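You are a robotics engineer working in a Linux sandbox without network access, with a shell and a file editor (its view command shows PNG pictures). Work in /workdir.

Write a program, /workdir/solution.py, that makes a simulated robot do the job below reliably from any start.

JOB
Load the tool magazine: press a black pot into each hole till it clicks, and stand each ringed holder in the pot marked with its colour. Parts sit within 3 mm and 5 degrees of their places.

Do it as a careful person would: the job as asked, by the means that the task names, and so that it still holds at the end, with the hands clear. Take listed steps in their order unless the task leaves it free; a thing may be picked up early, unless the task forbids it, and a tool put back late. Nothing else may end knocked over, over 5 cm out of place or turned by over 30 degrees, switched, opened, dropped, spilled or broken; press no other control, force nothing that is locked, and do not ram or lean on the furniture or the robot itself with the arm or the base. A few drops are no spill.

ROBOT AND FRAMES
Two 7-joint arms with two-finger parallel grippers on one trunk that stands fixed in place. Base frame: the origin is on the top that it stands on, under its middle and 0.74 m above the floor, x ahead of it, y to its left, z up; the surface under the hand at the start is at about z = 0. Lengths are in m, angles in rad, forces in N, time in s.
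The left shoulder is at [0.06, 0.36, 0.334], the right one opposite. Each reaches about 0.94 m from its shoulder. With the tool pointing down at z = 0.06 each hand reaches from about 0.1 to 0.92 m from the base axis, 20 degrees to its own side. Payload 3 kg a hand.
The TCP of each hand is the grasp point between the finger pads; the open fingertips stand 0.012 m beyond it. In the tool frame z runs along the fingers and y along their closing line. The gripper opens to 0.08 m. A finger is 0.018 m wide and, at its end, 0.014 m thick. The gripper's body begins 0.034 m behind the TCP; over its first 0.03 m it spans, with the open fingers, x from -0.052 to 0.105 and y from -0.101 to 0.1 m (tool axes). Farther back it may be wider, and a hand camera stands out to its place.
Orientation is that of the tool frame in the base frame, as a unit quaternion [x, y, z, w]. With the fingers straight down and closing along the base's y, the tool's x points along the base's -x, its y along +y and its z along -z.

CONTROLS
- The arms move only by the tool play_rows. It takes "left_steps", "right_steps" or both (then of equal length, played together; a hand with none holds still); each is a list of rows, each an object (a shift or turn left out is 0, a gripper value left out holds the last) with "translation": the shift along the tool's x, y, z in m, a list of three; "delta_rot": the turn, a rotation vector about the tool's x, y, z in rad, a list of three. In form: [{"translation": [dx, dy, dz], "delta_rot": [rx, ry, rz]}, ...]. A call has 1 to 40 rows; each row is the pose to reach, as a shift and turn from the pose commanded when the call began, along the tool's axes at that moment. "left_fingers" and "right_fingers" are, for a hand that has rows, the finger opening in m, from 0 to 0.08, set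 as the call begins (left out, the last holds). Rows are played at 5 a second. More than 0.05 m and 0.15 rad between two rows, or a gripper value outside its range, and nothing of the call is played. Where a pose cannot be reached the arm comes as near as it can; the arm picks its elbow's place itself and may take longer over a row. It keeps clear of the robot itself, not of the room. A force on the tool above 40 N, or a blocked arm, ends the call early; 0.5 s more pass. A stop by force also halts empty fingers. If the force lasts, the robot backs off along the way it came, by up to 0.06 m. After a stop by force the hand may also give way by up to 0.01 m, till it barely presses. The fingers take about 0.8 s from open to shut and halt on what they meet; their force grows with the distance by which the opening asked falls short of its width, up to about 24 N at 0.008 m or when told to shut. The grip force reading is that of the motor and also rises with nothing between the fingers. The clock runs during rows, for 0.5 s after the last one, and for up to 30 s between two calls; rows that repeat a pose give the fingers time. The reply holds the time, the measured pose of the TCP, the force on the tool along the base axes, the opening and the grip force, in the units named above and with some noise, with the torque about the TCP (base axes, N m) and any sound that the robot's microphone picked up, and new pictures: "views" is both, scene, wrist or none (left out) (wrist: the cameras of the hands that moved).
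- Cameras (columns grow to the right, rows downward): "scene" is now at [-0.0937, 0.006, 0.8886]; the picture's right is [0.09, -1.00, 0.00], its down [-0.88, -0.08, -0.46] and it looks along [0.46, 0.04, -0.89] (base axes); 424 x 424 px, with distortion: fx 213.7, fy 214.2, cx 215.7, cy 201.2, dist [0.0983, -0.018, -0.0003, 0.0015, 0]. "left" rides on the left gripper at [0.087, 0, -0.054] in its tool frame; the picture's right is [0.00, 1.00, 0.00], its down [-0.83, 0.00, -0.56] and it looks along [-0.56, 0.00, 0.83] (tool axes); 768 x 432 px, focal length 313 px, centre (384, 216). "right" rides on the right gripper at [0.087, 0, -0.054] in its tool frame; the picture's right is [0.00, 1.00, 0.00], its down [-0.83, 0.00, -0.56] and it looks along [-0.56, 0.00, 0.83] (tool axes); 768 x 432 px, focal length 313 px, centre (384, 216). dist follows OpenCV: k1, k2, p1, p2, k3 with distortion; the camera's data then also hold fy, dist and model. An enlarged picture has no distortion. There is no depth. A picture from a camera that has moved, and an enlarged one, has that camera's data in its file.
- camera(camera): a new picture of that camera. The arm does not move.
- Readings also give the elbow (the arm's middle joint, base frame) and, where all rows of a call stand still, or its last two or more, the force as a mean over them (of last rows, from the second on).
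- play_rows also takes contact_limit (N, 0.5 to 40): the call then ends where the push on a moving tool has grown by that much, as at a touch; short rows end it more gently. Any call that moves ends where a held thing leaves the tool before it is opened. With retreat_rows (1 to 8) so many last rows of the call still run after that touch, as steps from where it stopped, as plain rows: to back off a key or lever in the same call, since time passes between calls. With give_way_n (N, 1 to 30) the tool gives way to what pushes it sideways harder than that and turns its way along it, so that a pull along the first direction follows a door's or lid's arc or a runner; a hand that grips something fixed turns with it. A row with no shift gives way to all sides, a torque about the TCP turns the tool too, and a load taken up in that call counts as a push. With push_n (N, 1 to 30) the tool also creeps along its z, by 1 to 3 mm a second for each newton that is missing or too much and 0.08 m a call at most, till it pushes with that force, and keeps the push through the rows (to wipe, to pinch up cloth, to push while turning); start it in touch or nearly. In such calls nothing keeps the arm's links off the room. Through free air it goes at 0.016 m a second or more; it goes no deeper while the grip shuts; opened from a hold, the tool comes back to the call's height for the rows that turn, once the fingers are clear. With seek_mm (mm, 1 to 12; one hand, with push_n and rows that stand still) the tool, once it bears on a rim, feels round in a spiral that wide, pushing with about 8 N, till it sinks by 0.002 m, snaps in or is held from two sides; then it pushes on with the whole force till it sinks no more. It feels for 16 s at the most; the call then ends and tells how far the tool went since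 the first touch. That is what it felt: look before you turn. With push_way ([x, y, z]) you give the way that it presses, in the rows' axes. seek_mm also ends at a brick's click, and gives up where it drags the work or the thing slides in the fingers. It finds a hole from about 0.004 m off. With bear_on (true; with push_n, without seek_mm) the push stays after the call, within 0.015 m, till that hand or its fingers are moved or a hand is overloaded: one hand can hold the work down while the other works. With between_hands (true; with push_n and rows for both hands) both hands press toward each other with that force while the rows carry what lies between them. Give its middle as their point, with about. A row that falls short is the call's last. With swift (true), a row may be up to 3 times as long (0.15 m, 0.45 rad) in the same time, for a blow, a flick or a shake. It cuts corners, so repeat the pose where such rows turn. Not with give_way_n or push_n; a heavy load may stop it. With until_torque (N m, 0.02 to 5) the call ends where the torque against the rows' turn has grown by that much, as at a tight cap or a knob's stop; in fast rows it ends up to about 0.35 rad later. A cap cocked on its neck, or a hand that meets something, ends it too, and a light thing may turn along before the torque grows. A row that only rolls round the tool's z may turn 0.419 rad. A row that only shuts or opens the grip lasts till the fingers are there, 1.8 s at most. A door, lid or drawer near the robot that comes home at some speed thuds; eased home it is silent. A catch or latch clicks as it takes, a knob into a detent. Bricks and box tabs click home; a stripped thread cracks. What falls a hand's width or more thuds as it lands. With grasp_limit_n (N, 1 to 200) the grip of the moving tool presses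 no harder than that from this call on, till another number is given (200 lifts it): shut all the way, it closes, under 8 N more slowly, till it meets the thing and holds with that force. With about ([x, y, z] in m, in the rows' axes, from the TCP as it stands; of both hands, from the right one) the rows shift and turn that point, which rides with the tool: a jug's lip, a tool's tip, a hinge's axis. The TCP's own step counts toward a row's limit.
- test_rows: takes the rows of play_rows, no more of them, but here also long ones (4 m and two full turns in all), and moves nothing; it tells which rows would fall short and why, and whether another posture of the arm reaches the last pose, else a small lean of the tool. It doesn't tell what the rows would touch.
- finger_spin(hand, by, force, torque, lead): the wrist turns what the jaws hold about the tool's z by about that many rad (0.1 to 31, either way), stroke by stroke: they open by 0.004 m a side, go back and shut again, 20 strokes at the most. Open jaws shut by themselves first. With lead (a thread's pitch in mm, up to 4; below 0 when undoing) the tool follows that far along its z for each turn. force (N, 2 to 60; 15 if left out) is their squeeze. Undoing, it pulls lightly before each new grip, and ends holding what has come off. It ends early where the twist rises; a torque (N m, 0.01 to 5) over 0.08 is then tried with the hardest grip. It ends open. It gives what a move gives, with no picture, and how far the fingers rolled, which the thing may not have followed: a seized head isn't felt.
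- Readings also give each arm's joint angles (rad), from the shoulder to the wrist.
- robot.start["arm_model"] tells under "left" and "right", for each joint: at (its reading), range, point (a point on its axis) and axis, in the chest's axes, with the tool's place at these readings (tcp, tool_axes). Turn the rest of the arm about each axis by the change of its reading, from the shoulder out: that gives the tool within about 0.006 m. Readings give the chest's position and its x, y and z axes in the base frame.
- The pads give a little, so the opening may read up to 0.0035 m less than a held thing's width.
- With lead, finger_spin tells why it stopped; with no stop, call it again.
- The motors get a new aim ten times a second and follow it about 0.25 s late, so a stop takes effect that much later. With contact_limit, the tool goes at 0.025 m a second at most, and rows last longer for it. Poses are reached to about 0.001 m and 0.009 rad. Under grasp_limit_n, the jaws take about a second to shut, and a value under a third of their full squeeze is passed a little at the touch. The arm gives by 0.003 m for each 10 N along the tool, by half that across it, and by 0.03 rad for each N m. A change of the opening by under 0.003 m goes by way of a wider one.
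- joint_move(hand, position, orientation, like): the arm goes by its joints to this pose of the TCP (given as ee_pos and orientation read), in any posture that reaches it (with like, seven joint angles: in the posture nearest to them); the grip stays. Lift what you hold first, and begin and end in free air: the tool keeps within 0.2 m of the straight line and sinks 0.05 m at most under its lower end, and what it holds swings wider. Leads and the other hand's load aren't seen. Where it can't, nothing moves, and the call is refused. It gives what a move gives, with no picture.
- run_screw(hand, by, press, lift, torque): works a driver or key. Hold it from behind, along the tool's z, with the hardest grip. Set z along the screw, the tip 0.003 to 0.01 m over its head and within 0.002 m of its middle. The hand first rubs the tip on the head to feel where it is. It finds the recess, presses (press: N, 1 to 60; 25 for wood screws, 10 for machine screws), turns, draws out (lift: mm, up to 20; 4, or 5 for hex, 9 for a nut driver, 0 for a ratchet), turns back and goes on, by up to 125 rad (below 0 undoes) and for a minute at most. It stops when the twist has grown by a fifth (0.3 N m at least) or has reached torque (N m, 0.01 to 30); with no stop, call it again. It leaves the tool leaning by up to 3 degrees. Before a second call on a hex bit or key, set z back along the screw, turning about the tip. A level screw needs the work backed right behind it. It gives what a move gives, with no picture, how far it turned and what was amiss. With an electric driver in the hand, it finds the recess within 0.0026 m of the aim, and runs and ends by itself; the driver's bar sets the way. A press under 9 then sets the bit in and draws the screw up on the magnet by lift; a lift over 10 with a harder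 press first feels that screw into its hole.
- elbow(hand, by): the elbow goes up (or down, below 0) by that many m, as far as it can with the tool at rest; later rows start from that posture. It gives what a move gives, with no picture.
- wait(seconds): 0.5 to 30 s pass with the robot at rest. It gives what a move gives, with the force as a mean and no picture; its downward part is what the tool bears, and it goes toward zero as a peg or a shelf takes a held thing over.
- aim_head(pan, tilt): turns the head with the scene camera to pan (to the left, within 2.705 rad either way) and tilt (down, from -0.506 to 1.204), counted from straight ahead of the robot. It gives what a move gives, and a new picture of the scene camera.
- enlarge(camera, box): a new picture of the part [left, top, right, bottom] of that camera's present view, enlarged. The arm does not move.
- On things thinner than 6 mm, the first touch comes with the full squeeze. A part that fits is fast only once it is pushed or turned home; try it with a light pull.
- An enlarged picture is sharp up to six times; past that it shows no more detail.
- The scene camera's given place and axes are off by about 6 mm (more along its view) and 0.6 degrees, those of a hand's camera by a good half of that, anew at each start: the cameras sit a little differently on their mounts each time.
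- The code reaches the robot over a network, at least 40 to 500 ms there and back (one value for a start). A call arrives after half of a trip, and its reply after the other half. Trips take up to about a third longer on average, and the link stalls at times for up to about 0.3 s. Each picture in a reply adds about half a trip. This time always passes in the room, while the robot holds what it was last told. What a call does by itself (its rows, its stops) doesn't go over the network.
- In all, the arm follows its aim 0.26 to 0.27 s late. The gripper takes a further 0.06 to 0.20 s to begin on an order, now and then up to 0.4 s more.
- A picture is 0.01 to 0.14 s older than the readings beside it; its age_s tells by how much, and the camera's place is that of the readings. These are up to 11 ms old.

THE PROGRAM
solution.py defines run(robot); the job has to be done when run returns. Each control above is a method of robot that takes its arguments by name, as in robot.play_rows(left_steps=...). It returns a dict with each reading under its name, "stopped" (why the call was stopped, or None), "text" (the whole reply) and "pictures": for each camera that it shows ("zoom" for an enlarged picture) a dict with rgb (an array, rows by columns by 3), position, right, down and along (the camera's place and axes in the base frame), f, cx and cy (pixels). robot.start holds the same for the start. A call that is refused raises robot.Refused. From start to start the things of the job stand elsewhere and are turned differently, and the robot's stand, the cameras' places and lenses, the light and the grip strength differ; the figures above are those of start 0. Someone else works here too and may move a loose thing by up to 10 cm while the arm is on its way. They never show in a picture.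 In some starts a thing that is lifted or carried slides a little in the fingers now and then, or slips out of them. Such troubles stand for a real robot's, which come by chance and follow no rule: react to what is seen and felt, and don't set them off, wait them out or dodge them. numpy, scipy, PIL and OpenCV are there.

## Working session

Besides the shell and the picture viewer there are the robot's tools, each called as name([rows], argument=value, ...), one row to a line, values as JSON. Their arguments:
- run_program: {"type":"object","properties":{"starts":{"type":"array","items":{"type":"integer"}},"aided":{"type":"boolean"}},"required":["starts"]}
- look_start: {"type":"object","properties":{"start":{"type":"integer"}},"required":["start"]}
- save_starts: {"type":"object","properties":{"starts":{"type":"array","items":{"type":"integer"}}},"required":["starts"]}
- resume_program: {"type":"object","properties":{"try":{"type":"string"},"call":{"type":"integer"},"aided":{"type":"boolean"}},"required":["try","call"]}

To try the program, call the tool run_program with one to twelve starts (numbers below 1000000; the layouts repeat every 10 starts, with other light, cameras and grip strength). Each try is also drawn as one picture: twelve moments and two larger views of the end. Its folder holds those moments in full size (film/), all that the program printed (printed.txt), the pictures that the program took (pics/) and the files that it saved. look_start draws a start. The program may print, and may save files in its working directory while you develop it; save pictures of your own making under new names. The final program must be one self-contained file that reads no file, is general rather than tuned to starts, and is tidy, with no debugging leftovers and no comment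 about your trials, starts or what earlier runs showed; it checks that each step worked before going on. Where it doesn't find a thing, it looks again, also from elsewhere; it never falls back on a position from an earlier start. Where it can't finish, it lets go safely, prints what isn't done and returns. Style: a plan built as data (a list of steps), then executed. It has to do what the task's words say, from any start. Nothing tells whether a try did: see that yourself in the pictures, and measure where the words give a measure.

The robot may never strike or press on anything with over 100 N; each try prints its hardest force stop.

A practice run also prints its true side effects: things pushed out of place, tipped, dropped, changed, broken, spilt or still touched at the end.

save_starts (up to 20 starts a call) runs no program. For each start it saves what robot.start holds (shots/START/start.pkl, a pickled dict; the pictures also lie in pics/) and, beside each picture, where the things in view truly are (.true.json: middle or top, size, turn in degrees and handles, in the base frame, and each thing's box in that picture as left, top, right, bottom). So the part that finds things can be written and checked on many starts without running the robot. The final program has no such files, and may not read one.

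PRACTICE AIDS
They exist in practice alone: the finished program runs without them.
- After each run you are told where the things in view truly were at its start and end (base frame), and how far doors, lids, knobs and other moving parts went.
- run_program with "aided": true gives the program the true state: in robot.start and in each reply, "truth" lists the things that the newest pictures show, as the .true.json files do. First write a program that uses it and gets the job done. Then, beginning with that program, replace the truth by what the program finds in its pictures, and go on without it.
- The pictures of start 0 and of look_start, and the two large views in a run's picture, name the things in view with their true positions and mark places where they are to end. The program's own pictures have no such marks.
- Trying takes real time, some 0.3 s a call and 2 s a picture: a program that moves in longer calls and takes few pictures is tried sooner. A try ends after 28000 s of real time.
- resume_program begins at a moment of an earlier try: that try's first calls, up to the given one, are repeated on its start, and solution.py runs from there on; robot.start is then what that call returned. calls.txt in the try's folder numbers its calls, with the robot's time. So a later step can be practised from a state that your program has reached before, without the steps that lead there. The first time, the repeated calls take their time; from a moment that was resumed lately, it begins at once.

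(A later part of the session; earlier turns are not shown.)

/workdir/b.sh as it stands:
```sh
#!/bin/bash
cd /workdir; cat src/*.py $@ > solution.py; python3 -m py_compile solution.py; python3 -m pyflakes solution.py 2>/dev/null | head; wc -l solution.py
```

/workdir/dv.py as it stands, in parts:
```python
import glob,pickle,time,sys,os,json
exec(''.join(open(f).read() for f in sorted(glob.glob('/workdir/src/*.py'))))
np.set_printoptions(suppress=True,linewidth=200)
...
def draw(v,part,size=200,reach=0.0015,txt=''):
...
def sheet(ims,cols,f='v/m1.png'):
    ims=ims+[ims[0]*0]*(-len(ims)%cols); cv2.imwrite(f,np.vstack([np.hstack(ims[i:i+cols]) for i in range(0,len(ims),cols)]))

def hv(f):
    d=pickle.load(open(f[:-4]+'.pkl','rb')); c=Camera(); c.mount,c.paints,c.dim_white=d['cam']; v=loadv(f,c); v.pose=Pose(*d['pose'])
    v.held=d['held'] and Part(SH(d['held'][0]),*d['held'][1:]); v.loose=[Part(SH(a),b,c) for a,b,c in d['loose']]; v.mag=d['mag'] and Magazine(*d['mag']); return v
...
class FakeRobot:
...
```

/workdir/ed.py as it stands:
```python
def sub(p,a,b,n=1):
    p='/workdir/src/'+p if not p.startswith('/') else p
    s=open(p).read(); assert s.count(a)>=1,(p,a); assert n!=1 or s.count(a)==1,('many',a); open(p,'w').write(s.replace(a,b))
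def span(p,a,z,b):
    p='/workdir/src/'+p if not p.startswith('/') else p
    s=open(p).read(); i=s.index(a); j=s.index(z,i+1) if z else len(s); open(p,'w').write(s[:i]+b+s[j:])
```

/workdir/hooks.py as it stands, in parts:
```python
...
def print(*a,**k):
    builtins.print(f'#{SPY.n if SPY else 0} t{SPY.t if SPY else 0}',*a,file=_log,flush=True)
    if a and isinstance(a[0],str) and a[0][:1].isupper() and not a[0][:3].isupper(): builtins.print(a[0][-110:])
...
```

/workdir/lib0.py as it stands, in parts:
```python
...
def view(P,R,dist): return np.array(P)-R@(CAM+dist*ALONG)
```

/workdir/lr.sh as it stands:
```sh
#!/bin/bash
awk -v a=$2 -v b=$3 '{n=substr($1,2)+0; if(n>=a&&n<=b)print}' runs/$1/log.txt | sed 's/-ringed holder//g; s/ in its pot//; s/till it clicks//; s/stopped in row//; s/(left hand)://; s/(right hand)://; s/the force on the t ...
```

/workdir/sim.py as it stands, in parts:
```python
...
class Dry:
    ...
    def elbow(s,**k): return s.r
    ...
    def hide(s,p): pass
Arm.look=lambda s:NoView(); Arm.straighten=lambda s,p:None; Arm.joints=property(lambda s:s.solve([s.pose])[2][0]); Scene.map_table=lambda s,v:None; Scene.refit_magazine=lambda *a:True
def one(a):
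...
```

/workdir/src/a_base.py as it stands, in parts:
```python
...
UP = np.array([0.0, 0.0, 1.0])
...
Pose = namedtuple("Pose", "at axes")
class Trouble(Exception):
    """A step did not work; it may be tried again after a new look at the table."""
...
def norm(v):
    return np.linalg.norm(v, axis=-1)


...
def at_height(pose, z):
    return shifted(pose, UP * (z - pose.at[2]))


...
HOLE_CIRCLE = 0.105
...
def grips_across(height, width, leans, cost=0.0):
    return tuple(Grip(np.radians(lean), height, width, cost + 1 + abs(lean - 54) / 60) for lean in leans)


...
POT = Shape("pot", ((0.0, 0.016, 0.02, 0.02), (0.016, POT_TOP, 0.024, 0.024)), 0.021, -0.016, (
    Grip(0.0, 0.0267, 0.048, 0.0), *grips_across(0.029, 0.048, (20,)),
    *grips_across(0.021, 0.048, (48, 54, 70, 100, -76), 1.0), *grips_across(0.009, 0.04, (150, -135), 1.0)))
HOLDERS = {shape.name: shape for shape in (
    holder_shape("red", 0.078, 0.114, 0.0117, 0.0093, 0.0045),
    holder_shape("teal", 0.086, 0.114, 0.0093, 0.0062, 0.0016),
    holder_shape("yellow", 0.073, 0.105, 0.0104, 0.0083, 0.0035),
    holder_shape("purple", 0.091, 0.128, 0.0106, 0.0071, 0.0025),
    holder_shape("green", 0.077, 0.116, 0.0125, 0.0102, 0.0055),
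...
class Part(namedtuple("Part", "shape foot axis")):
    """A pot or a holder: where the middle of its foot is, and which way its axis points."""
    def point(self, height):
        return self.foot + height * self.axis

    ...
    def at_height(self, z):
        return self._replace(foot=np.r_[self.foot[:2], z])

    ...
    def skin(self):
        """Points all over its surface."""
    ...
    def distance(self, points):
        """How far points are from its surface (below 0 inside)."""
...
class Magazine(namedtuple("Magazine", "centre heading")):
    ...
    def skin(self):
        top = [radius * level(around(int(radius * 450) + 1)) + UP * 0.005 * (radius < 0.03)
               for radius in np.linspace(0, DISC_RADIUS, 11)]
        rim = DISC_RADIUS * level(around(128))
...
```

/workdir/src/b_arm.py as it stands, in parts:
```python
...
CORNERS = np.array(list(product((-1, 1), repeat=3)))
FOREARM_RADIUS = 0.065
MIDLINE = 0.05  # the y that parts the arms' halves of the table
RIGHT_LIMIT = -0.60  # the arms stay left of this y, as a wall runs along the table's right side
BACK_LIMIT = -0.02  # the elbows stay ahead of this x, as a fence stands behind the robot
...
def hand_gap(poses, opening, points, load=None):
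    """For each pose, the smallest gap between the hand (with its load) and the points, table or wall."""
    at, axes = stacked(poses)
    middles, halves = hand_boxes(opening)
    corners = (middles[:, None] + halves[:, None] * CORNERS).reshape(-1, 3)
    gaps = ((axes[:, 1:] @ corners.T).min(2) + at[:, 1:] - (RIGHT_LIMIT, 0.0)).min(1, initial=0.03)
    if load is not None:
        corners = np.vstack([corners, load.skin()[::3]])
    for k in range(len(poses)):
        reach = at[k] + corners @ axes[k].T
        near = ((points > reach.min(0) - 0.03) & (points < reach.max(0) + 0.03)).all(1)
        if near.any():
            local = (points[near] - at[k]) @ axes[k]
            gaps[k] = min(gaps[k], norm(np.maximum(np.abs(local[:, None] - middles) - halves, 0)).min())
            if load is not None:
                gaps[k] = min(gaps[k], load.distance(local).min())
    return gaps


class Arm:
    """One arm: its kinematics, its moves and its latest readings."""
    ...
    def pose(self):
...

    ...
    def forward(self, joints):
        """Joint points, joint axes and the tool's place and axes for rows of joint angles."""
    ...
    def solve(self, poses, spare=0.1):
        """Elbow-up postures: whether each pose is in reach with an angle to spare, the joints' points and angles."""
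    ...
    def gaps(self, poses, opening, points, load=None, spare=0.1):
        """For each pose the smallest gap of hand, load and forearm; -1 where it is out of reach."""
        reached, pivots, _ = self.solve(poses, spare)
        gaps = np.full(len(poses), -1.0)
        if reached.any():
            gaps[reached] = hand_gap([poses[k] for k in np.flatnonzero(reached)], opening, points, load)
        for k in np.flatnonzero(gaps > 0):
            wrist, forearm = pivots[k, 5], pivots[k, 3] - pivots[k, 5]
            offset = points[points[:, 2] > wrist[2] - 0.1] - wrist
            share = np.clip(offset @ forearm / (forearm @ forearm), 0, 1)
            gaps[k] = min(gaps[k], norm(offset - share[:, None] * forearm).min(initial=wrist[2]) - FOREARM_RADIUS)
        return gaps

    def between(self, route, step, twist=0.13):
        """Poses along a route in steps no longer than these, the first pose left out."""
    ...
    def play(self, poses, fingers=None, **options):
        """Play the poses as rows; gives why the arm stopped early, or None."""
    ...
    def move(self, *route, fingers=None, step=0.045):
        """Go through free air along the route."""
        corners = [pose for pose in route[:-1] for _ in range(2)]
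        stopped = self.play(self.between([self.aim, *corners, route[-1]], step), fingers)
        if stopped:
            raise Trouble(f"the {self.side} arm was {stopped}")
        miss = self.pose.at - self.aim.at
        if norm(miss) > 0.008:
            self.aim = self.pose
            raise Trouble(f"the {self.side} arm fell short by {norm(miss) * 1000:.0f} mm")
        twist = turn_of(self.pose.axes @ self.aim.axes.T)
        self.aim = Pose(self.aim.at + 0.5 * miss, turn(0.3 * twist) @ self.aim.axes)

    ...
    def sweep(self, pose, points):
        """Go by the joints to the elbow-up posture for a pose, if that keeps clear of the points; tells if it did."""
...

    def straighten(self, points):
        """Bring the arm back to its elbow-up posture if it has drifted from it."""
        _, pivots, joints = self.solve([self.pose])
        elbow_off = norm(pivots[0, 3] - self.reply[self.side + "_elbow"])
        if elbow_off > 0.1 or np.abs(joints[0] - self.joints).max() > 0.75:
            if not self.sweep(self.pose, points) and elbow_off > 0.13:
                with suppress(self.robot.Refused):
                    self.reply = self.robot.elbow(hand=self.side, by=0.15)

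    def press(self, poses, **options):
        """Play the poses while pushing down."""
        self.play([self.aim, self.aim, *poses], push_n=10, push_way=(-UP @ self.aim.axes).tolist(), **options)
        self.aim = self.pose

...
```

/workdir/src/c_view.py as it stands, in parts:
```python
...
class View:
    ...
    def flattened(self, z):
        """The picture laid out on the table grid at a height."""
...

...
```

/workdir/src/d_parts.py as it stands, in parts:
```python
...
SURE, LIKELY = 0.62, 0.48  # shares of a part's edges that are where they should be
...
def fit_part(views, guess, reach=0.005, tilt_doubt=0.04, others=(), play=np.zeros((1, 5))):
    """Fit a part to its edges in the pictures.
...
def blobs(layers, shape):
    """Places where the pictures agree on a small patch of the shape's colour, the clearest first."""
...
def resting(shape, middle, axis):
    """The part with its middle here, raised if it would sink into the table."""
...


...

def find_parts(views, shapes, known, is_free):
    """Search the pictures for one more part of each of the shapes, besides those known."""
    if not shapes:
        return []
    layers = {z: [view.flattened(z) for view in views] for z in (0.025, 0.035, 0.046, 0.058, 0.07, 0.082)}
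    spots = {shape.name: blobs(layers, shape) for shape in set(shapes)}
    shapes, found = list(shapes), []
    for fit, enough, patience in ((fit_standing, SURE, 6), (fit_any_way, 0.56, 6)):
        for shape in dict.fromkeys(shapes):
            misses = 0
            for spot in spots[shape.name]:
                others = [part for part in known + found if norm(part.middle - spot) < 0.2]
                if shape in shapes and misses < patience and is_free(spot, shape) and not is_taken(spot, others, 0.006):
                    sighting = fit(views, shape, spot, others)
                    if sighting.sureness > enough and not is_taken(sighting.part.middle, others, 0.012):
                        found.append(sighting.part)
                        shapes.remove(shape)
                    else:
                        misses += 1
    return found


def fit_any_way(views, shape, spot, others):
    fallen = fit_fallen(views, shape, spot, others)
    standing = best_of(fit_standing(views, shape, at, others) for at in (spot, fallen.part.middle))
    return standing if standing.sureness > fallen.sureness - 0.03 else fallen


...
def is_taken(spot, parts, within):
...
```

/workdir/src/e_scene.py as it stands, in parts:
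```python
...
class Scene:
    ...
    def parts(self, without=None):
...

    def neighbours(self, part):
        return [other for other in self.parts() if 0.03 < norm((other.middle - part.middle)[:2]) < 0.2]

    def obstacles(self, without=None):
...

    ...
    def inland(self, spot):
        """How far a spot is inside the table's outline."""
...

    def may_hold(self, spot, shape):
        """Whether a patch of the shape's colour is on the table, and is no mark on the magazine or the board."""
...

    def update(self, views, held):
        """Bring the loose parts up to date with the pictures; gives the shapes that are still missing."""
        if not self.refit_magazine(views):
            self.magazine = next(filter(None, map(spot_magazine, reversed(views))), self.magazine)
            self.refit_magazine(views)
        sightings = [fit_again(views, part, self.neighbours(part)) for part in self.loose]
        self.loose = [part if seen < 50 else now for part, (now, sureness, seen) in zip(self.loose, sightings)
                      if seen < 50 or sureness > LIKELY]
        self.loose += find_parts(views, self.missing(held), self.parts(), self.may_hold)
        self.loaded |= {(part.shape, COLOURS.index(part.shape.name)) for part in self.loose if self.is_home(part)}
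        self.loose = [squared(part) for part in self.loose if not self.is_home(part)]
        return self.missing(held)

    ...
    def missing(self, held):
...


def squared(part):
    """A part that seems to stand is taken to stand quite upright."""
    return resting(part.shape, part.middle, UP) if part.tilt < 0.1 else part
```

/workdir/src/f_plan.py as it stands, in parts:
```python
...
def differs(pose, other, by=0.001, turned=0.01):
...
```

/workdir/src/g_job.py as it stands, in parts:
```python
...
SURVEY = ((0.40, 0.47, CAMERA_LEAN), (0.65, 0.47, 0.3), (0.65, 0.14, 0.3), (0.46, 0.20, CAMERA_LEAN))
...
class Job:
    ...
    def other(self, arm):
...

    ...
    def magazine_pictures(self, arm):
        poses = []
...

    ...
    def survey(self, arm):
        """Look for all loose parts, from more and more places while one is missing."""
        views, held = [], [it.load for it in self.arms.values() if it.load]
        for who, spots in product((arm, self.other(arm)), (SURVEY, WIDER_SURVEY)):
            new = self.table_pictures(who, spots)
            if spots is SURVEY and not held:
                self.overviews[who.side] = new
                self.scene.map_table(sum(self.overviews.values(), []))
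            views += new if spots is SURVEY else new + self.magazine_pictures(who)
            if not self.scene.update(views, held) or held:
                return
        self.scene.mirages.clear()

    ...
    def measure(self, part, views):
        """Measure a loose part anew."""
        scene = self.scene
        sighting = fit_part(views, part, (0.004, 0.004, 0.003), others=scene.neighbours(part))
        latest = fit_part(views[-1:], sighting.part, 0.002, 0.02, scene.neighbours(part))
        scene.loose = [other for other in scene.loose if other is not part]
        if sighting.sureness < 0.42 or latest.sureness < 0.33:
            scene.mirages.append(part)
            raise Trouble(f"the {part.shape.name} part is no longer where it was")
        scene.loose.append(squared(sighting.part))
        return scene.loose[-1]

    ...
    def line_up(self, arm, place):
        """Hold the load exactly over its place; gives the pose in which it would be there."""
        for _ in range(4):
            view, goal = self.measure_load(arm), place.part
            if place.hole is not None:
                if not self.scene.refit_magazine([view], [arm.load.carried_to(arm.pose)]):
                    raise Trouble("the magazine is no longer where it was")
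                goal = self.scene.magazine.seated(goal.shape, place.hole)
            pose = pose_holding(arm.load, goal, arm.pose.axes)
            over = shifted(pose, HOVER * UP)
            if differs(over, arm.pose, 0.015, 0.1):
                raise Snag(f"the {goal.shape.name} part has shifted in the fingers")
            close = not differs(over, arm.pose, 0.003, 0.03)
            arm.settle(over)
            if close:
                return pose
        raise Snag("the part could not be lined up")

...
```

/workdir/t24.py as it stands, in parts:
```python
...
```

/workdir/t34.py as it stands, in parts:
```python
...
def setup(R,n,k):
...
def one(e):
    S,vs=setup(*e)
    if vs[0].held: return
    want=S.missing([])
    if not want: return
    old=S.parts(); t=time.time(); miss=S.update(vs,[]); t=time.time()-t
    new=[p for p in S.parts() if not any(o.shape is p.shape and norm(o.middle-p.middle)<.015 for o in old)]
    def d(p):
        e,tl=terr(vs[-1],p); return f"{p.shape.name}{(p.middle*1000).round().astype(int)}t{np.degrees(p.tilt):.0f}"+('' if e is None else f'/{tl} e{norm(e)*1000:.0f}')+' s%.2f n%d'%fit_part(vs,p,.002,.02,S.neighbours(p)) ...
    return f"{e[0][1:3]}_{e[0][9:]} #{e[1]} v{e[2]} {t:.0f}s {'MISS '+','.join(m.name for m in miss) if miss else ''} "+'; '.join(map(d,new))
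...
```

```bash
cd /workdir && python3 - <<'EOF'
from ed import *
span('d_parts.py','def find_parts(','def fit_any_way','')
sub('e_scene.py','''        self.loose += find_parts(views, self.missing(held), self.parts(), self.may_hold)
''','''        if self.missing(held):
            self.search(views, held)
''')
sub('e_scene.py','''    def update(self, views, held):''','''    def is_borne(self, part):
        """Whether a part rests on the table or on something that stands there."""
        lowest, points = part.skin()[:, 2].min(), self.obstacles()
        gap = part.distance(points[points[:, 2] < lowest + 0.02]).min(initial=lowest - 0.005)
        return gap < 0.012 and self.inland(part.middle) > -0.03

    def search(self, views, held):
        """Search the pictures for the parts that are missing, first standing and then fallen."""
        layers = {z: [view.flattened(z) for view in views] for z in (0.025, 0.035, 0.046, 0.058, 0.07, 0.082)}
        patches = {shape: [spot for spot in blobs(layers, shape) if self.may_hold(spot, shape)]
                   for shape in self.missing(held)}
        for (fit, enough), shape in product(((fit_standing, SURE), (fit_any_way, 0.56)), patches):
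            if count := self.missing(held).count(shape):
                mouths = self.magazine.spots(HOLE_CIRCLE, 0.022) if shape is POT and fit is fit_any_way else []
                spots = [spot for spot in (*mouths, *patches[shape]) if not is_taken(spot, self.parts(), 0.012)]
                sightings = [fit(views, shape, spot, self.near(spot)) for spot in spots[:len(mouths) + count + 6]]
                for part, sureness, seen in sorted(sightings, key=lambda sighting: -sighting.sureness):
                    is_new = shape in self.missing(held) and not is_taken(part.middle, self.parts(), 0.012)
                    if is_new and sureness > enough and seen > 30 and self.is_borne(part):
                        self.loose.append(part)

    def update(self, views, held):''')
sub('e_scene.py','''    def neighbours(self, part):
        return [other for other in self.parts() if 0.03 < norm((other.middle - part.middle)[:2]) < 0.2]
''','''    def near(self, spot):
        """The parts round about a spot, without the one that is at it."""
        return [part for part in self.parts() if 0.03 < norm((part.middle - spot)[:2]) < 0.2]
''')
import re,glob
for f in glob.glob('src/*.py')+['t34.py','t24.py','t25.py']:
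    s=open(f).read(); open(f,'w').write(re.sub(r'\.neighbours\((\w+)\)',r'.near(\1.middle)',s))
sub('/workdir/t34.py',"    S,vs=setup(*e)\n","    S,vs=setup(*e)\n    if e[2]==13: vs=vs[:4]+vs[-4:]\n    if e[2]>13: return\n")
EOF
export OMP_NUM_THREADS=1; time python3 t34.py '018*' '015*' > /tmp/new.txt; diff <(sed 's/ [0-9]*s / /' /tmp/base.txt) <(sed 's/ [0-9]*s / /' /tmp/new.txt) | grep '^>' | cut -c1-140; awk '{print $4}' /tmp/new.txt | sort -n | tail -2
cat > t36.py <<'EOF'
exec(open('dv.py').read())
ims=[]
for R,n,c in eval(sys.argv[1]):
    v=hv(f'runs/{R}/{n:04d}.png'); p=min(v.loose,key=lambda p:norm(p.middle-c)); s=fit_part([v],p,(.004,.004,.003))
    ims+=[draw(v,p,300,txt=str(n)),draw(v,s.part,300,txt=f'{s.sureness:.2f} {s.seen}')]
sheet(ims,4)
EOF
./lr.sh 018_start51 415 900 | grep -B1 "no longer" | cut -c1-120; ./lr.sh 018_start52 220 240 | grep -B3 "no longer" | cut -c1-120
```

```text
> 15_41 #116 v13 pot[548 42 69]t73 s0.63 n279
> 15_41 #310 v4 pot[402 127 56]t120/121 e1 s0.76 n40
> 15_41 #321 v4 pot[402 129 53]t120/121 e4 s0.68 n40
> 15_41 #340 v13 pot[402 127 55]t119/121 e1 s0.78 n180
> 15_41 #518 v4 MISS pot,blue 
> 15_41 #536 v13 pot[376 119 49]t176/180 e1 s0.89 n119; blue[424 100 64]t88/88 e2 s0.79 n230
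> 15_47 #337 v13 blue[397 53 71]t92/92 e0 s0.81 n282
> 18_51 #57 v4 MISS pot 
> 18_51 #108 v4 pot[523 -16 58]t24/22 e3 s0.73 n114
> 18_51 #126 v13 pot[524 -17 59]t23/22 e3 s0.82 n320
> 18_51 #538 v4 pot[606 82 67]t0 s0.54 n52
> 18_51 #596 v13 pot[ 486 -424 26]t72 s0.76 n131
> 18_51 #1208 v13 orange[408 34 84]t23/23 e1 s0.87 n296
> 18_54 #95 v4 pot[564 17 58]t42/40 e3 s0.73 n96
> 18_54 #113 v13 pot[564 16 61]t42/40 e2 s0.77 n313
> 18_54 #205 v4 pot[500 -13 59]t40/38 e2 s0.76 n160
> 18_54 #223 v13 pot[500 -14 60]t40/38 e2 s0.77 n374
> 18_54 #329 v4 pot[594 69 66]t0/0 e20 s0.63 n52
> 18_54 #356 v4 MISS pot 
> 18_54 #368 v4 pot[593 69 68]t0/0 e22 s0.60 n50
> 18_54 #386 v13 pot[525 3 72]t45/43 e2 s0.69 n341
> 18_54 #533 v4 orange[399 316 20]t91/90 e1 s0.84 n131
> 18_54 #636 v4 yellow[416 313 20]t90/90 e2 s0.81 n85; orange[389 295 19]t92/90 e1 s0.77 n106
> 18_57 #176 v4 pot[410 50 59]t0/0 e8 s0.85 n54
> 18_57 #194 v13 pot[410 46 65]t0/0 e1 s0.80 n268
14s
17s
#424 t679.5 CHOOSE pot right [ 0.488 -0.404 0.02 ] tilt 72 lean -76 h 0.021 head -1.75 cost 4.0
#426 t686.8 Trying again: press a pot into the blue hole (the pot part is no longer where it was).
--
#527 t849.4 CHOOSE pot right [ 0.488 -0.404 0.02 ] tilt 72 lean -76 h 0.021 head -1.75 cost 4.0
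#529 t856.3 Trying again: press a pot into the blue hole (the pot part is no longer where it was).
--
#566 t911.1 CHOOSE pot right [ 0.488 -0.404 0.02 ] tilt 73 lean -76 h 0.021 head -1.74 cost 4.7
#568 t918.1 Trying again: press a pot into the pink hole (the pot part is no longer where it was).
--
#800 t1315.0 CHOOSE pot right [ 0.488 -0.404 0.019] tilt 72 lean -76 h 0.021 head -1.75 cost 4.0
#802 t1321.7 Trying again: press a pot into the white hole (the pot part is no longer where it was).
#225 t357.9 CHOOSE pot right [ 0.571 -0.071 0.004] tilt 14 lean 0 h 0.027 head -1.05 cost 0.4
#227 t364.2 measure [ 0.5708 -0.0705 0.0053] [0.87, 0.87] err [ 0.8 -0.2 0.9] tilt 14.4/15
#229 t366.0 measure [ 0.5707 -0.0706 0.0051] [0.87, 0.72] err [ 0.8 -0.3 0.6] tilt 14.9/15
#231 t369.2 Trying again: press a pot into the pink hole (the pot part is no longer where it was).
real	2m49.086s
user	5m33.429s
sys	0m1.124s
```

```bash
cd /workdir && python3 - <<'EOF'
from ed import *
sub('e_scene.py','''    def near(self, spot):
        """The parts round about a spot, without the one that is at it."""
        return [part for part in self.parts() if 0.03 < norm((part.middle - spot)[:2]) < 0.2]
''','''    def near(self, spot, least=0.03):
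        """The parts round about a spot, without one that is right at it."""
        return [part for part in self.parts() if least <= norm((part.middle - spot)[:2]) < 0.2]
''')
sub('e_scene.py','self.near(spot))','self.near(spot, 0))')
EOF
python3 t36.py "[('018_start51',426,(.486,-.424,.025)),('018_start52',231,(.571,-.065,.025)),('018_start52',229,(.571,-.065,.025)),('018_start51',529,(.486,-.424,.025))]"; ./lr.sh 018_start51 1180 1215 | cut -c1-150
```

```text
#1181 t1923.5 Trying again: stand the orange (the orange part is no longer where it was).
#1190 t1936.8 UPDATE missing ['orange'] 4 views 1.1s [('pot', [0.488, -0.404, 0.02], 72), ('pot', [0.276, -0.112, 0.025], 175)]
#1208 t1964.7 UPDATE missing [] 13 views 1.5s [('pot', [0.488, -0.404, 0.02], 72), ('pot', [0.276, -0.113, 0.026], 176), ('orange', [0.403, 0.045, 0.0
#1208 t1964.7 CHOOSE orange left [0.403 0.045 0.04 ] tilt 16 lean 0 h 0.076 head -4.01 cost 0.3
#1210 t1971.0 measure [0.4046 0.0469 0.0415] [0.43, 0.46] err [-0.7 1.2 -0.1] tilt 17.8/23
#1212 t1972.0 measure [0.406 0.05 0.0435] [0.83, 0.87] err [-0. -0.1 0.3] tilt 22.4/23
#1212 t1972.0 Trying again: stand the orange (the orange part is not quite where it was thought to be).
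#1213 t1973.2 CHOOSE orange left [0.406 0.05 0.044] tilt 22 lean 0 h 0.076 head -3.49 cost 1.0
#1215 t1975.5 measure [0.4058 0.0507 0.0435] [0.85, 0.85] err [-0.3 0.3 0.2] tilt 22.7/23
```

View /workdir/v/m1.png

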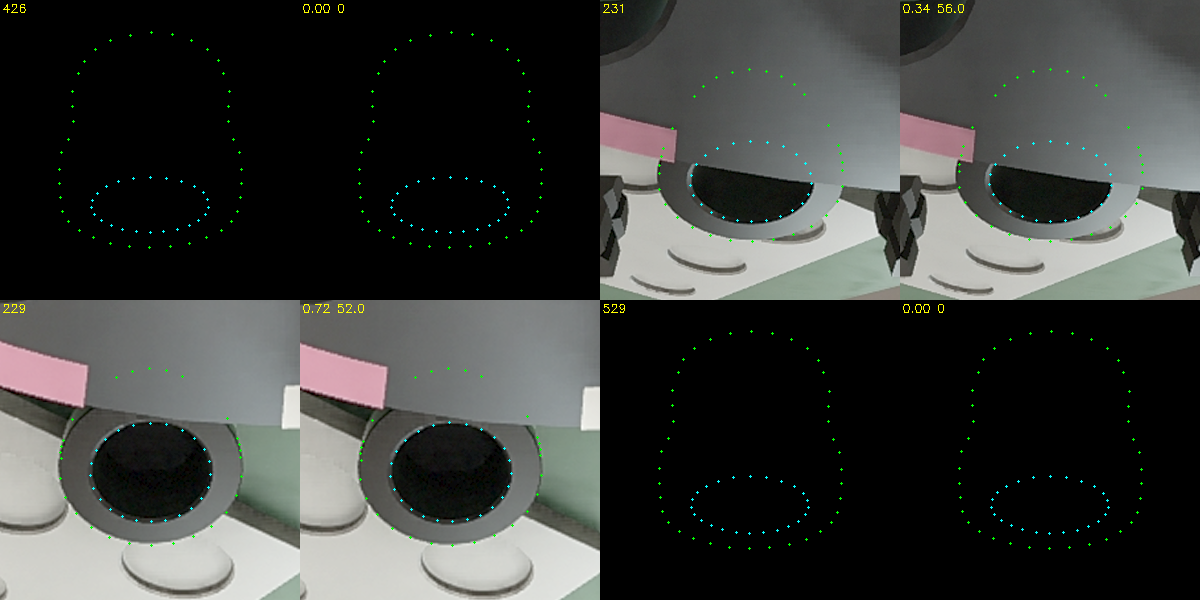

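```bash
cd /workdir && ./lr.sh 018_start51 1160 1181 | cut -c1-170; ./lr.sh 018_start57 255 345 | grep -B12 "could not be lined" | cut -c1-150
```

```text
#1160 t1889.1 measure [0.4845 0.3454 0.0257] [0.88, 0.8] err [-0.5 0.4 -0.8] tilt 0.0/0
#1164 t1893.2 load [ 0.4 0.6 73. ] [-0.001 0. -1. ] [0.72] op 0.0183 err [-0.3 0. -0.7] tilt 0.2/0
#1166 t1895.7 load [ 0.4 0.1 71.7] [-0.001 0. -1. ] [0.69] op 0.0183 err [0.1 0.5 0. ] tilt 0.3/0
#1167 t1896.7 lined 2 [0.517 0.193 0.034] tcp [0.5175 0.1935 0.1057] off [-0.6 -0.4 33.9] q [ 0.25 0.16 0.1 2.45 -0.04 0.54 0.03]
#1168 t1900.0 None 13 changed F [-0.4, -0.1, -3.0] tcp [0.5179 0.1933 0.1064]
#1171 t1902.8 measure [0.5186 0.1936 0.0332] [0.85, 0.81] err [ 0.6 0.6 -1.3] tilt 0.0/0
#1179 t1919.7 CHOOSE orange left [0.407 0.043 0.032] tilt 6 lean 0 h 0.076 head -1.92 cost 0.1
#1181 t1923.5 Trying again: stand the orange (the orange part is no longer where it was).
#312 t474.1 lined 7 [ 0.515 -0.009 0.034] tcp [ 0.517 -0.0101 0.1047] off [ 0. -0.7 34.1] q [ 0.34 0.42 0.35 2.07 -0.22 0.69 0.83]
#313 t477.7 None 15 changed F [0.4, 0.2, -3.5] tcp [ 0.5175 -0.0106 0.1039]
#316 t480.6 measure [ 0.5152 -0.0104 0.034 ] [0.8, 0.79] err [ 0.2 -0.4 -0. ] tilt 0.0/0
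#316 t480.6 CHOOSE blue left [0.327 0.512 0. ] tilt 0 lean 54 h 0.037 head 1.4 cost 0.0
#318 t486.1 measure [0.3281 0.5107 0. ] [0.83, 0.83] err [ 1.1 -1.3 0. ] tilt 0.0/0
#320 t487.9 measure [0.3279 0.5109 0. ] [0.83, 0.71] err [ 0.9 -1.1 0. ] tilt 0.0/0
#322 t490.9 measure [0.3279 0.5112 0.0004] [0.84, 0.8] err [ 0.9 -0.8 0.4] tilt 0.0/0
#326 t495.8 load [-32.8 -0.7 26.1] [ 0.815 -0. -0.58 ] [0.85] op 0.0395 err [ 0.9 -0.2 -0.2] tilt 0.8/0
#328 t502.1 load [-35.7 -0.7 29.7] [ 0.814 -0.001 -0.581] [0.7] op 0.0395 err [ 0.6 -0.6 -5. ] tilt 0.2/1
#332 t504.9 load [-31.8 -1.1 25.8] [ 0.817 -0. -0.577] [0.83] op 0.0395 err [ 0.7 -0.4 1. ] tilt 0.2/1
#334 t505.9 load [-36. -1. 30.1] [ 0.813 0. -0.582] [0.7] op 0.0395 err [ 0.5 -1.7 -5.4] tilt 0.2/1
#338 t508.7 load [-31.6 -1.1 25.8] [ 0.815 -0. -0.579] [0.82] op 0.0395 err [ 0.7 -0.4 1. ] tilt 0.0/1
#339 t509.8 Trying again: stand the blue (the part could not be lined up).
```

```bash
cd /workdir && ./lr.sh 018_start51 1000 1180 | grep -E "MOVED|LETGO|SLID|pop|snap" | cut -c1-150; ./lr.sh 018_start51 1000 1180 | grep -A10 "CHOOSE orange" | head -12 | cut -c1-150;  ./lr.sh 018_start54 520 812 | grep -E "LETGO|MOVED|SLID|Trying|CHOOSE.*tilt [1-9]|DRAG|ELBOW|40 N|passed|lined None" | cut -c1-140 | head -40
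```

```text
#1023 t1682.1 LETGO red [0.53 0.229 0.155] 0.0
#1024 t1683.2 MOVED red [0.53, 0.228, 0.129] [0.591, 0.292, 0.045] 93 tcp [0.57 0.159 0.155]
#1025 t1684.5 MOVED red [0.591, 0.292, 0.045] [0.593, 0.289, 0.046] 89 tcp [0.571 0.159 0.155]
#1045 t1724.8 MOVED orange [0.407, 0.054, 0.09] [0.416, 0.007, 0.093] 49 tcp [0.609 0.09 0.107]
#1045 t1724.8 MOVED magazine pot [0.406, 0.054, 0.041] [0.407, 0.045, 0.057] 42 tcp [0.609 0.09 0.107]
#1045 t1724.8 MOVED magazine pot [0.61, 0.09, 0.041] [0.608, 0.093, 0.041] 0 tcp [0.609 0.09 0.107]
#1045 t1724.8 MOVED magazine pot [0.523, 0.194, 0.041] [0.518, 0.193, 0.041] 0 tcp [0.609 0.09 0.107]
#1045 t1724.8 pop F [0.6, -0.4, -3.4] tcp [0.6092 0.0901 0.1067]
#1048 t1728.0 MOVED orange [0.416, 0.007, 0.093] [0.411, 0.028, 0.095] 25 tcp [0.605 0.091 0.107]
#1048 t1728.0 MOVED magazine pot [0.407, 0.045, 0.057] [0.406, 0.048, 0.051] 25 tcp [0.605 0.091 0.107]
#1066 t1759.8 pop F [-0.1, -0.5, -0.6] tcp [0.5157 0.1927 0.0611]
#1073 t1768.8 snap 2 it sank and bears again, or i seek F [-0.2, 0.8, 0.7] tcp [0.5156 0.1931 0.061 ]
#1143 t1866.7 LETGO yellow [0.484 0.345 0.144] 0.0
#1144 t1868.0 MOVED yellow [0.484, 0.345, 0.124] [0.485, 0.345, 0.079] 0 tcp [0.501 0.266 0.146]
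#1179 t1919.7 CHOOSE orange left [0.407 0.043 0.032] tilt 6 lean 0 h 0.076 head -1.92 cost 0.1
#522 t917.1 LETGO orange [0.433 0.232 0.153] 0.0
#523 t918.4 MOVED orange [0.432, 0.232, 0.13] [0.396, 0.328, 0.02] 90 tcp [0.411 0.147 0.153]
#523 t918.4 Trying again: stand the orange (dropped on purpose).
#624 t1072.7 LETGO yellow [0.412 0.372 0.145] 0.0
#625 t1074.1 MOVED yellow [0.412, 0.372, 0.123] [0.419, 0.305, 0.02] 90 tcp [0.457 0.296 0.145]
#625 t1074.1 MOVED orange [0.396, 0.328, 0.02] [0.386, 0.307, 0.02] 90 tcp [0.457 0.296 0.145]
#625 t1074.1 Trying again: stand the yellow (dropped on purpose).
#629 t1079.9 ELBOW reset left [ 0.4 -0.3 -0.8 2.3 -0.3 1.6 -0.2] [-0.3 -0.2 -0. 2.3 -0.2 1.6 -0.3] at [0.38 0.52 0.31] [ 0. -0. -0.] None 2.
#641 t1109.0 None 5 passed i seek F [0.4, -0.5, -0.4] tcp [0.4139 0.3359 0.0539]
#642 t1110.7 MOVED yellow [0.422, 0.306, 0.02] [0.42, 0.315, 0.028] 73 tcp [0.411 0.349 0.051]
#643 t1112.5 MOVED yellow [0.42, 0.315, 0.028] [0.419, 0.311, 0.02] 90 tcp [0.408 0.364 0.047]
#643 t1112.5 DRAG [0.416 0.313 0.02 ] [-0.018 0.098 0. ] [-0. -0.3 -0.96] F [-0.8 -0.1 -0.3]
#643 t1112.5 Trying again: stand the yellow (its part had to be pulled clear first).
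#666 t1162.7 MOVED yellow [0.419, 0.311, 0.02] [0.418, 0.32, 0.028] 73 tcp [0.413 0.342 0.055]
#667 t1164.5 MOVED yellow [0.418, 0.32, 0.028] [0.414, 0.335, 0.028] 73 tcp [0.408 0.357 0.055]
#668 t1166.2 MOVED yellow [0.414, 0.335, 0.028] [0.412, 0.35, 0.028] 73 tcp [0.407 0.372 0.055]
#669 t1168.0 MOVED yellow [0.412, 0.35, 0.028] [0.409, 0.365, 0.028] 73 tcp [0.404 0.388 0.055]
#670 t1169.7 MOVED yellow [0.409, 0.365, 0.028] [0.407, 0.378, 0.028] 73 tcp [0.401 0.4 0.055]
#671 t1171.4 MOVED yellow [0.407, 0.378, 0.028] [0.404, 0.394, 0.028] 73 tcp [0.399 0.416 0.055]
#672 t1173.2 MOVED yellow [0.404, 0.394, 0.028] [0.399, 0.406, 0.028] 74 tcp [0.395 0.432 0.054]
#673 t1174.9 MOVED yellow [0.399, 0.406, 0.028] [0.398, 0.402, 0.02] 90 tcp [0.392 0.445 0.05 ]
#674 t1176.7 MOVED yellow [0.398, 0.402, 0.02] [0.398, 0.399, 0.02] 90 tcp [0.39 0.461 0.045]
#674 t1176.7 DRAG [0.417 0.319 0.02 ] [-0.028 0.147 0. ] [-0. -0.3 -0.96] F [ 0.2 0.3 -0.3]
#674 t1176.7 Trying again: stand the yellow (its part had to be pulled clear first).
#684 t1194.6 CHOOSE yellow left [0.387 0.45 0.021] tilt 92 lean 90 h 0.037 head 1.77 cost 2.9
#691 t1212.0 Trying again: stand the yellow (the hand touched something on its way to the part).
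#701 t1228.1 CHOOSE yellow left [0.387 0.45 0.021] tilt 92 lean 120 h 0.037 head 1.78 cost 3.6
#719 t1261.7 lined None [0.393 0.485 0.02 ] tcp [0.3963 0.5203 0.0244] off [-0.5 0.2 33.8] q [ 0.07 0.22 -0.47 2.7 -1.64 0.36 -0.41]
#723 t1269.3 CHOOSE yellow left [0.394 0.485 0.021] tilt 90 lean 80 h 0.037 head -1.63 cost 0.4
#725 t1272.7 ELBOW reset left [ 0.5 -0.4 -1.1 2.7 -0.3 0.8 -2. ] [-0.5 -0.2 -0. 2.7 0.2 0.8 -2.3] at [0.4 0.55 0.2 ] [1. 0. 0.] None 2.6
#745 t1306.7 CHOOSE orange left [0.401 0.252 0.021] tilt 93 lean 90 h 0.009 head -1.29 cost 1.6
#758 t1334.5 lined None [0.358 0.509 0.02 ] tcp [0.3664 0.512 0.0231] off [-0.3 -0.2 34.1] q [-0.42 0.14 -0.1 2.82 -0.79 0.25 -2.43]
#760 t1339.4 MOVED orange [0.41, 0.533, 0.02] [0.408, 0.536, 0.02] 90 tcp [0.368 0.512 0.024]
#762 t1341.8 CHOOSE orange left [0.359 0.509 0.02 ] tilt 91 lean 62 h 0.037 head -2.67 cost 1.6
#778 t1365.4 lined None [0.4 0.528 0. ] tcp [0.4 0.5247 0.0376] off [ 0.2 0.3 34.3] q [ 0. 0.28 -0.09 2.72 -1.75 1.01 -0.15]
```

```bash
cd /workdir && ./lr.sh 018_start51 1033 1049 | cut -c1-150; awk '$1>=1040&&$1<=1049' runs/018_start51/q.txt | cut -c1-120; cat > t31.py <<'EOF'
exec(open('dv.py').read())
arm=Arm(FakeRobot(1),'left'); L={int(l.split()[0]):np.array(l.split()[8:],float) for l in open('runs/018_start51/q.txt')}
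o=Part(HOLDERS['orange'],np.array([.407,.054,.034]),UP)
for n in (1044,1045):
    if n not in L: continue
    piv,h,at,ax=arm.forward(L[n][None]); P=Pose(at[0],ax[0]); print(piv[0,3:].round(3),at.round(3),'tip in tool',((o.point(.112)-P.at)@P.axes).round(3),hand_gap([P],.04,o.skin()),'wrist pts in tool',((piv[0,5:]-P.at)@P.axes).round(3))
EOF
python3 t31.py; ls runs/018_start51/film
```

```text
#1034 t1697.7 UPDATE missing [] 4 views 5.0s [('pot', [0.488, -0.404, 0.02], 72), ('pot', [0.276, -0.112, 0.025], 175), ('red', [0.557, 0.245, 0.046],
#1034 t1697.7 CHOOSE red left [0.557 0.245 0.046] tilt 89 lean 54 h 0.037 head -2.25 cost 1.1
#1036 t1709.8 measure [0.5573 0.244 0.0457] [0.71, 0.72] err [-1. 0.3 0. ] tilt 89.7/89
#1038 t1711.5 measure [0.5572 0.2441 0.0458] [0.7, 0.71] err [-0.4 -0.2 -0.2] tilt 90.0/89
#1040 t1714.5 measure [0.5572 0.2449 0.047 ] [0.67, 0.44] err [-0.1 0.3 -0.3] tilt 91.3/89
#1044 t1719.2 load [-29.9 0.2 26.4] [ 0.804 -0. -0.595] [0.79] op 0.0393 err [ 0.1 -0.1 -0.4] tilt 90.8/90
#1045 t1724.8 MOVED orange [0.407, 0.054, 0.09] [0.416, 0.007, 0.093] 49 tcp [0.609 0.09 0.107]
#1045 t1724.8 MOVED magazine pot [0.406, 0.054, 0.041] [0.407, 0.045, 0.057] 42 tcp [0.609 0.09 0.107]
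#1045 t1724.8 MOVED magazine pot [0.61, 0.09, 0.041] [0.608, 0.093, 0.041] 0 tcp [0.609 0.09 0.107]
#1045 t1724.8 MOVED magazine pot [0.523, 0.194, 0.041] [0.518, 0.193, 0.041] 0 tcp [0.609 0.09 0.107]
#1045 t1724.8 pop F [0.6, -0.4, -3.4] tcp [0.6092 0.0901 0.1067]
#1046 t1724.8 ELBOW [0.0961, 0.0481, 0.4288] [0.2182, 0.1638, 0.5407] model [0.254 0.208 0.548] q [1.03, 0.639, -0.408, 1.948, -0.977, 0.88, -0.817] m
#1047 t1724.8 load [-29.7 -0.2 26. ] [ 0.811 -0.001 -0.585] [0.65] op 0.0393 err [0.1 0.7 0.4] tilt 0.8/1
#1048 t1728.0 MOVED orange [0.416, 0.007, 0.093] [0.411, 0.028, 0.095] 25 tcp [0.605 0.091 0.107]
#1048 t1728.0 MOVED magazine pot [0.407, 0.045, 0.057] [0.406, 0.048, 0.051] 25 tcp [0.605 0.091 0.107]
1041 left 0.581 0.277 0.049 0.313 0.3022 0.5349 0.325 0.663 -0.339 1.932 0.784 1.178 -2.782
1042 left 0.581 0.276 0.05 0.313 0.3022 0.5349 0.325 0.663 -0.337 1.932 0.782 1.178 -2.78
1043 left 0.581 0.276 0.095 0.2897 0.3107 0.5589 0.332 0.562 -0.351 1.96 0.731 1.225 -2.728
1045 left 0.609 0.09 0.107 0.0961 0.0481 0.4288 1.693 1.159 -1.114 2.014 0.099 0.592 -1.48
1048 left 0.605 0.091 0.107 0.2182 0.1621 0.5425 1.04 0.635 -0.414 1.957 -0.984 0.887 -0.806
1049 left 0.605 0.09 0.107 0.2182 0.1621 0.5425 1.042 0.635 -0.414 1.957 -0.984 0.888 -0.806
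[[0.096 0.049 0.427]
 [0.439 0.022 0.237]
 [0.439 0.022 0.237]
 [0.558 0.029 0.166]] [[0.609 0.09  0.107]] tip in tool [-0.063 -0.132 -0.15 ] [0.03] wrist pts in tool [[ 0.008 -0.088 -0.207]
 [ 0.     0.    -0.1  ]]
00_0s.png
01_64s.png
02_121s.png
03_195s.png
04_325s.png
05_500s.png
06_688s.png
07_893s.png
08_1105s.png
09_1361s.png
10_1678s.png
11_2023s.png
```

```bash
cd /workdir && python3 - <<'EOF'
from ed import *
span('b_arm.py','        for k in np.flatnonzero(gaps > 0):','        return gaps\n\n    def between','''        hinges = self.forward(joints)[1][:, 5]
        for k, bulge in product(np.flatnonzero(gaps > 0), (-WRIST_BULGE, WRIST_BULGE)):
            wrist = pivots[k, 5] + bulge * hinges[k]
            offset, forearm = points[points[:, 2] > wrist[2] - 0.1] - wrist, pivots[k, 3] - wrist
            share = np.clip(offset @ forearm / (forearm @ forearm), 0, 1)
            gaps[k] = min(gaps[k], norm(offset - share[:, None] * forearm).min(initial=wrist[2]) - FOREARM_RADIUS)
''')
sub('b_arm.py',"reached, pivots, _ = self.solve(poses, spare)","reached, pivots, joints = self.solve(poses, spare)")
sub('b_arm.py',"FOREARM_RADIUS = 0.065\n","FOREARM_RADIUS = 0.065\nWRIST_BULGE = 0.065  # how much wider the forearm is at its end, along the wrist's hinge\n")
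sub('b_arm.py','''        """Go through free air along the route."""
        corners = [pose for pose in route[:-1] for _ in range(2)]
        stopped = self.play(self.between([self.aim, *corners, route[-1]], step), fingers)
        if stopped:
            raise Trouble(f"the {self.side} arm was {stopped}")
''','''        """Go through free air along the route; in several legs if the forearm twists far, which lets the elbow sag."""
        corners = [pose for pose in route[:-1] for _ in range(2)]
        poses = self.between([self.aim, *corners, route[-1]], step)
        twisted = np.abs(np.diff(self.solve([self.aim, *poses])[2][:, 4])).cumsum()
        cuts = np.searchsorted(twisted, np.linspace(0, twisted[-1], int(twisted[-1] / 1.1) + 2)[1:-1])
        for first, last in zip([0, *cuts], [*cuts, None]):
            self.raise_elbow()
            if stopped := self.play(poses[first:last], fingers):
                raise Trouble(f"the {self.side} arm was {stopped}")
''')
span('b_arm.py','    def straighten(self, points):','    def press(self','''    def elbow_sags(self):
        return norm(self.solve([self.pose])[1][0, 3] - self.reply[self.side + "_elbow"]) > 0.1

    def raise_elbow(self):
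        if self.elbow_sags():
            with suppress(self.robot.Refused):
                self.reply = self.robot.elbow(hand=self.side, by=0.15)

    def straighten(self, points):
        """Bring the arm back to its elbow-up posture if it has drifted from it."""
        if self.elbow_sags() or np.abs(self.solve([self.pose])[2][0] - self.joints).max() > 0.75:
            self.sweep(self.pose, points)
            self.raise_elbow()

''')
sub('/workdir/sim.py','Arm.straighten=lambda s,p:None;','Arm.elbow_sags=lambda s:False;')
sub('a_base.py','*grips_across(0.009, 0.04, (150, -135), 1.0)','*grips_across(0.002, 0.04, (150, -135), 1.0)')
sub('g_job.py','''        if sighting.sureness < 0.42 or latest.sureness < 0.33:
''','''        if (sighting.seen > 20 and sighting.sureness < 0.42) or (latest.seen > 20 and latest.sureness < 0.33):
''')
sub('g_job.py','''            close = not differs(over, arm.pose, 0.003, 0.03)
''','''            close = not differs(at_height(over, arm.pose.at[2]), arm.pose, 0.003, 0.03)
''')
sub('g_job.py','views += new if spots is SURVEY else new + self.magazine_pictures(who)','views += new + self.magazine_pictures(who) if spots is SURVEY else new')
sub('e_scene.py','''    """A part that seems to stand is taken to stand quite upright."""
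    return resting(part.shape, part.middle, UP) if part.tilt < 0.1 else part
''','''    """A part that seems to stand on one of its ends is taken to stand quite plumb."""
    return resting(part.shape, part.middle, np.sign(part.axis[2]) * UP) if np.sin(part.tilt) < 0.1 else part
''')
EOF
export OMP_NUM_THREADS=1; time python3 sim.py 0 '[0]'
```

```text
0 0 [] 0 18  []
1 0 [] 0 18  []
2 0 [] 0 18  []
3 0 [] 0 19  []
4 0 [] 0 18  []
5 0 [] 0 18  []
6 0 [] 0 19  []
7 0 [] 0 18  []
8 0 [] 0 18  []
9 0 [] 0 19  []
runs 10 drops 0 failed 0
real	1m57.374s
user	3m47.181s
sys	0m0.258s
```

```bash
cd /workdir && export OMP_NUM_THREADS=1; (MODE=h python3 sim.py 0.12 '[1,2,3]' > /tmp/fh.txt 2>&1; MODE=p python3 sim.py 0.2 '[1,2]' > /tmp/fp.txt 2>&1) & ./b.sh hooks.py x2.py
```

```text
1902 solution.py
```

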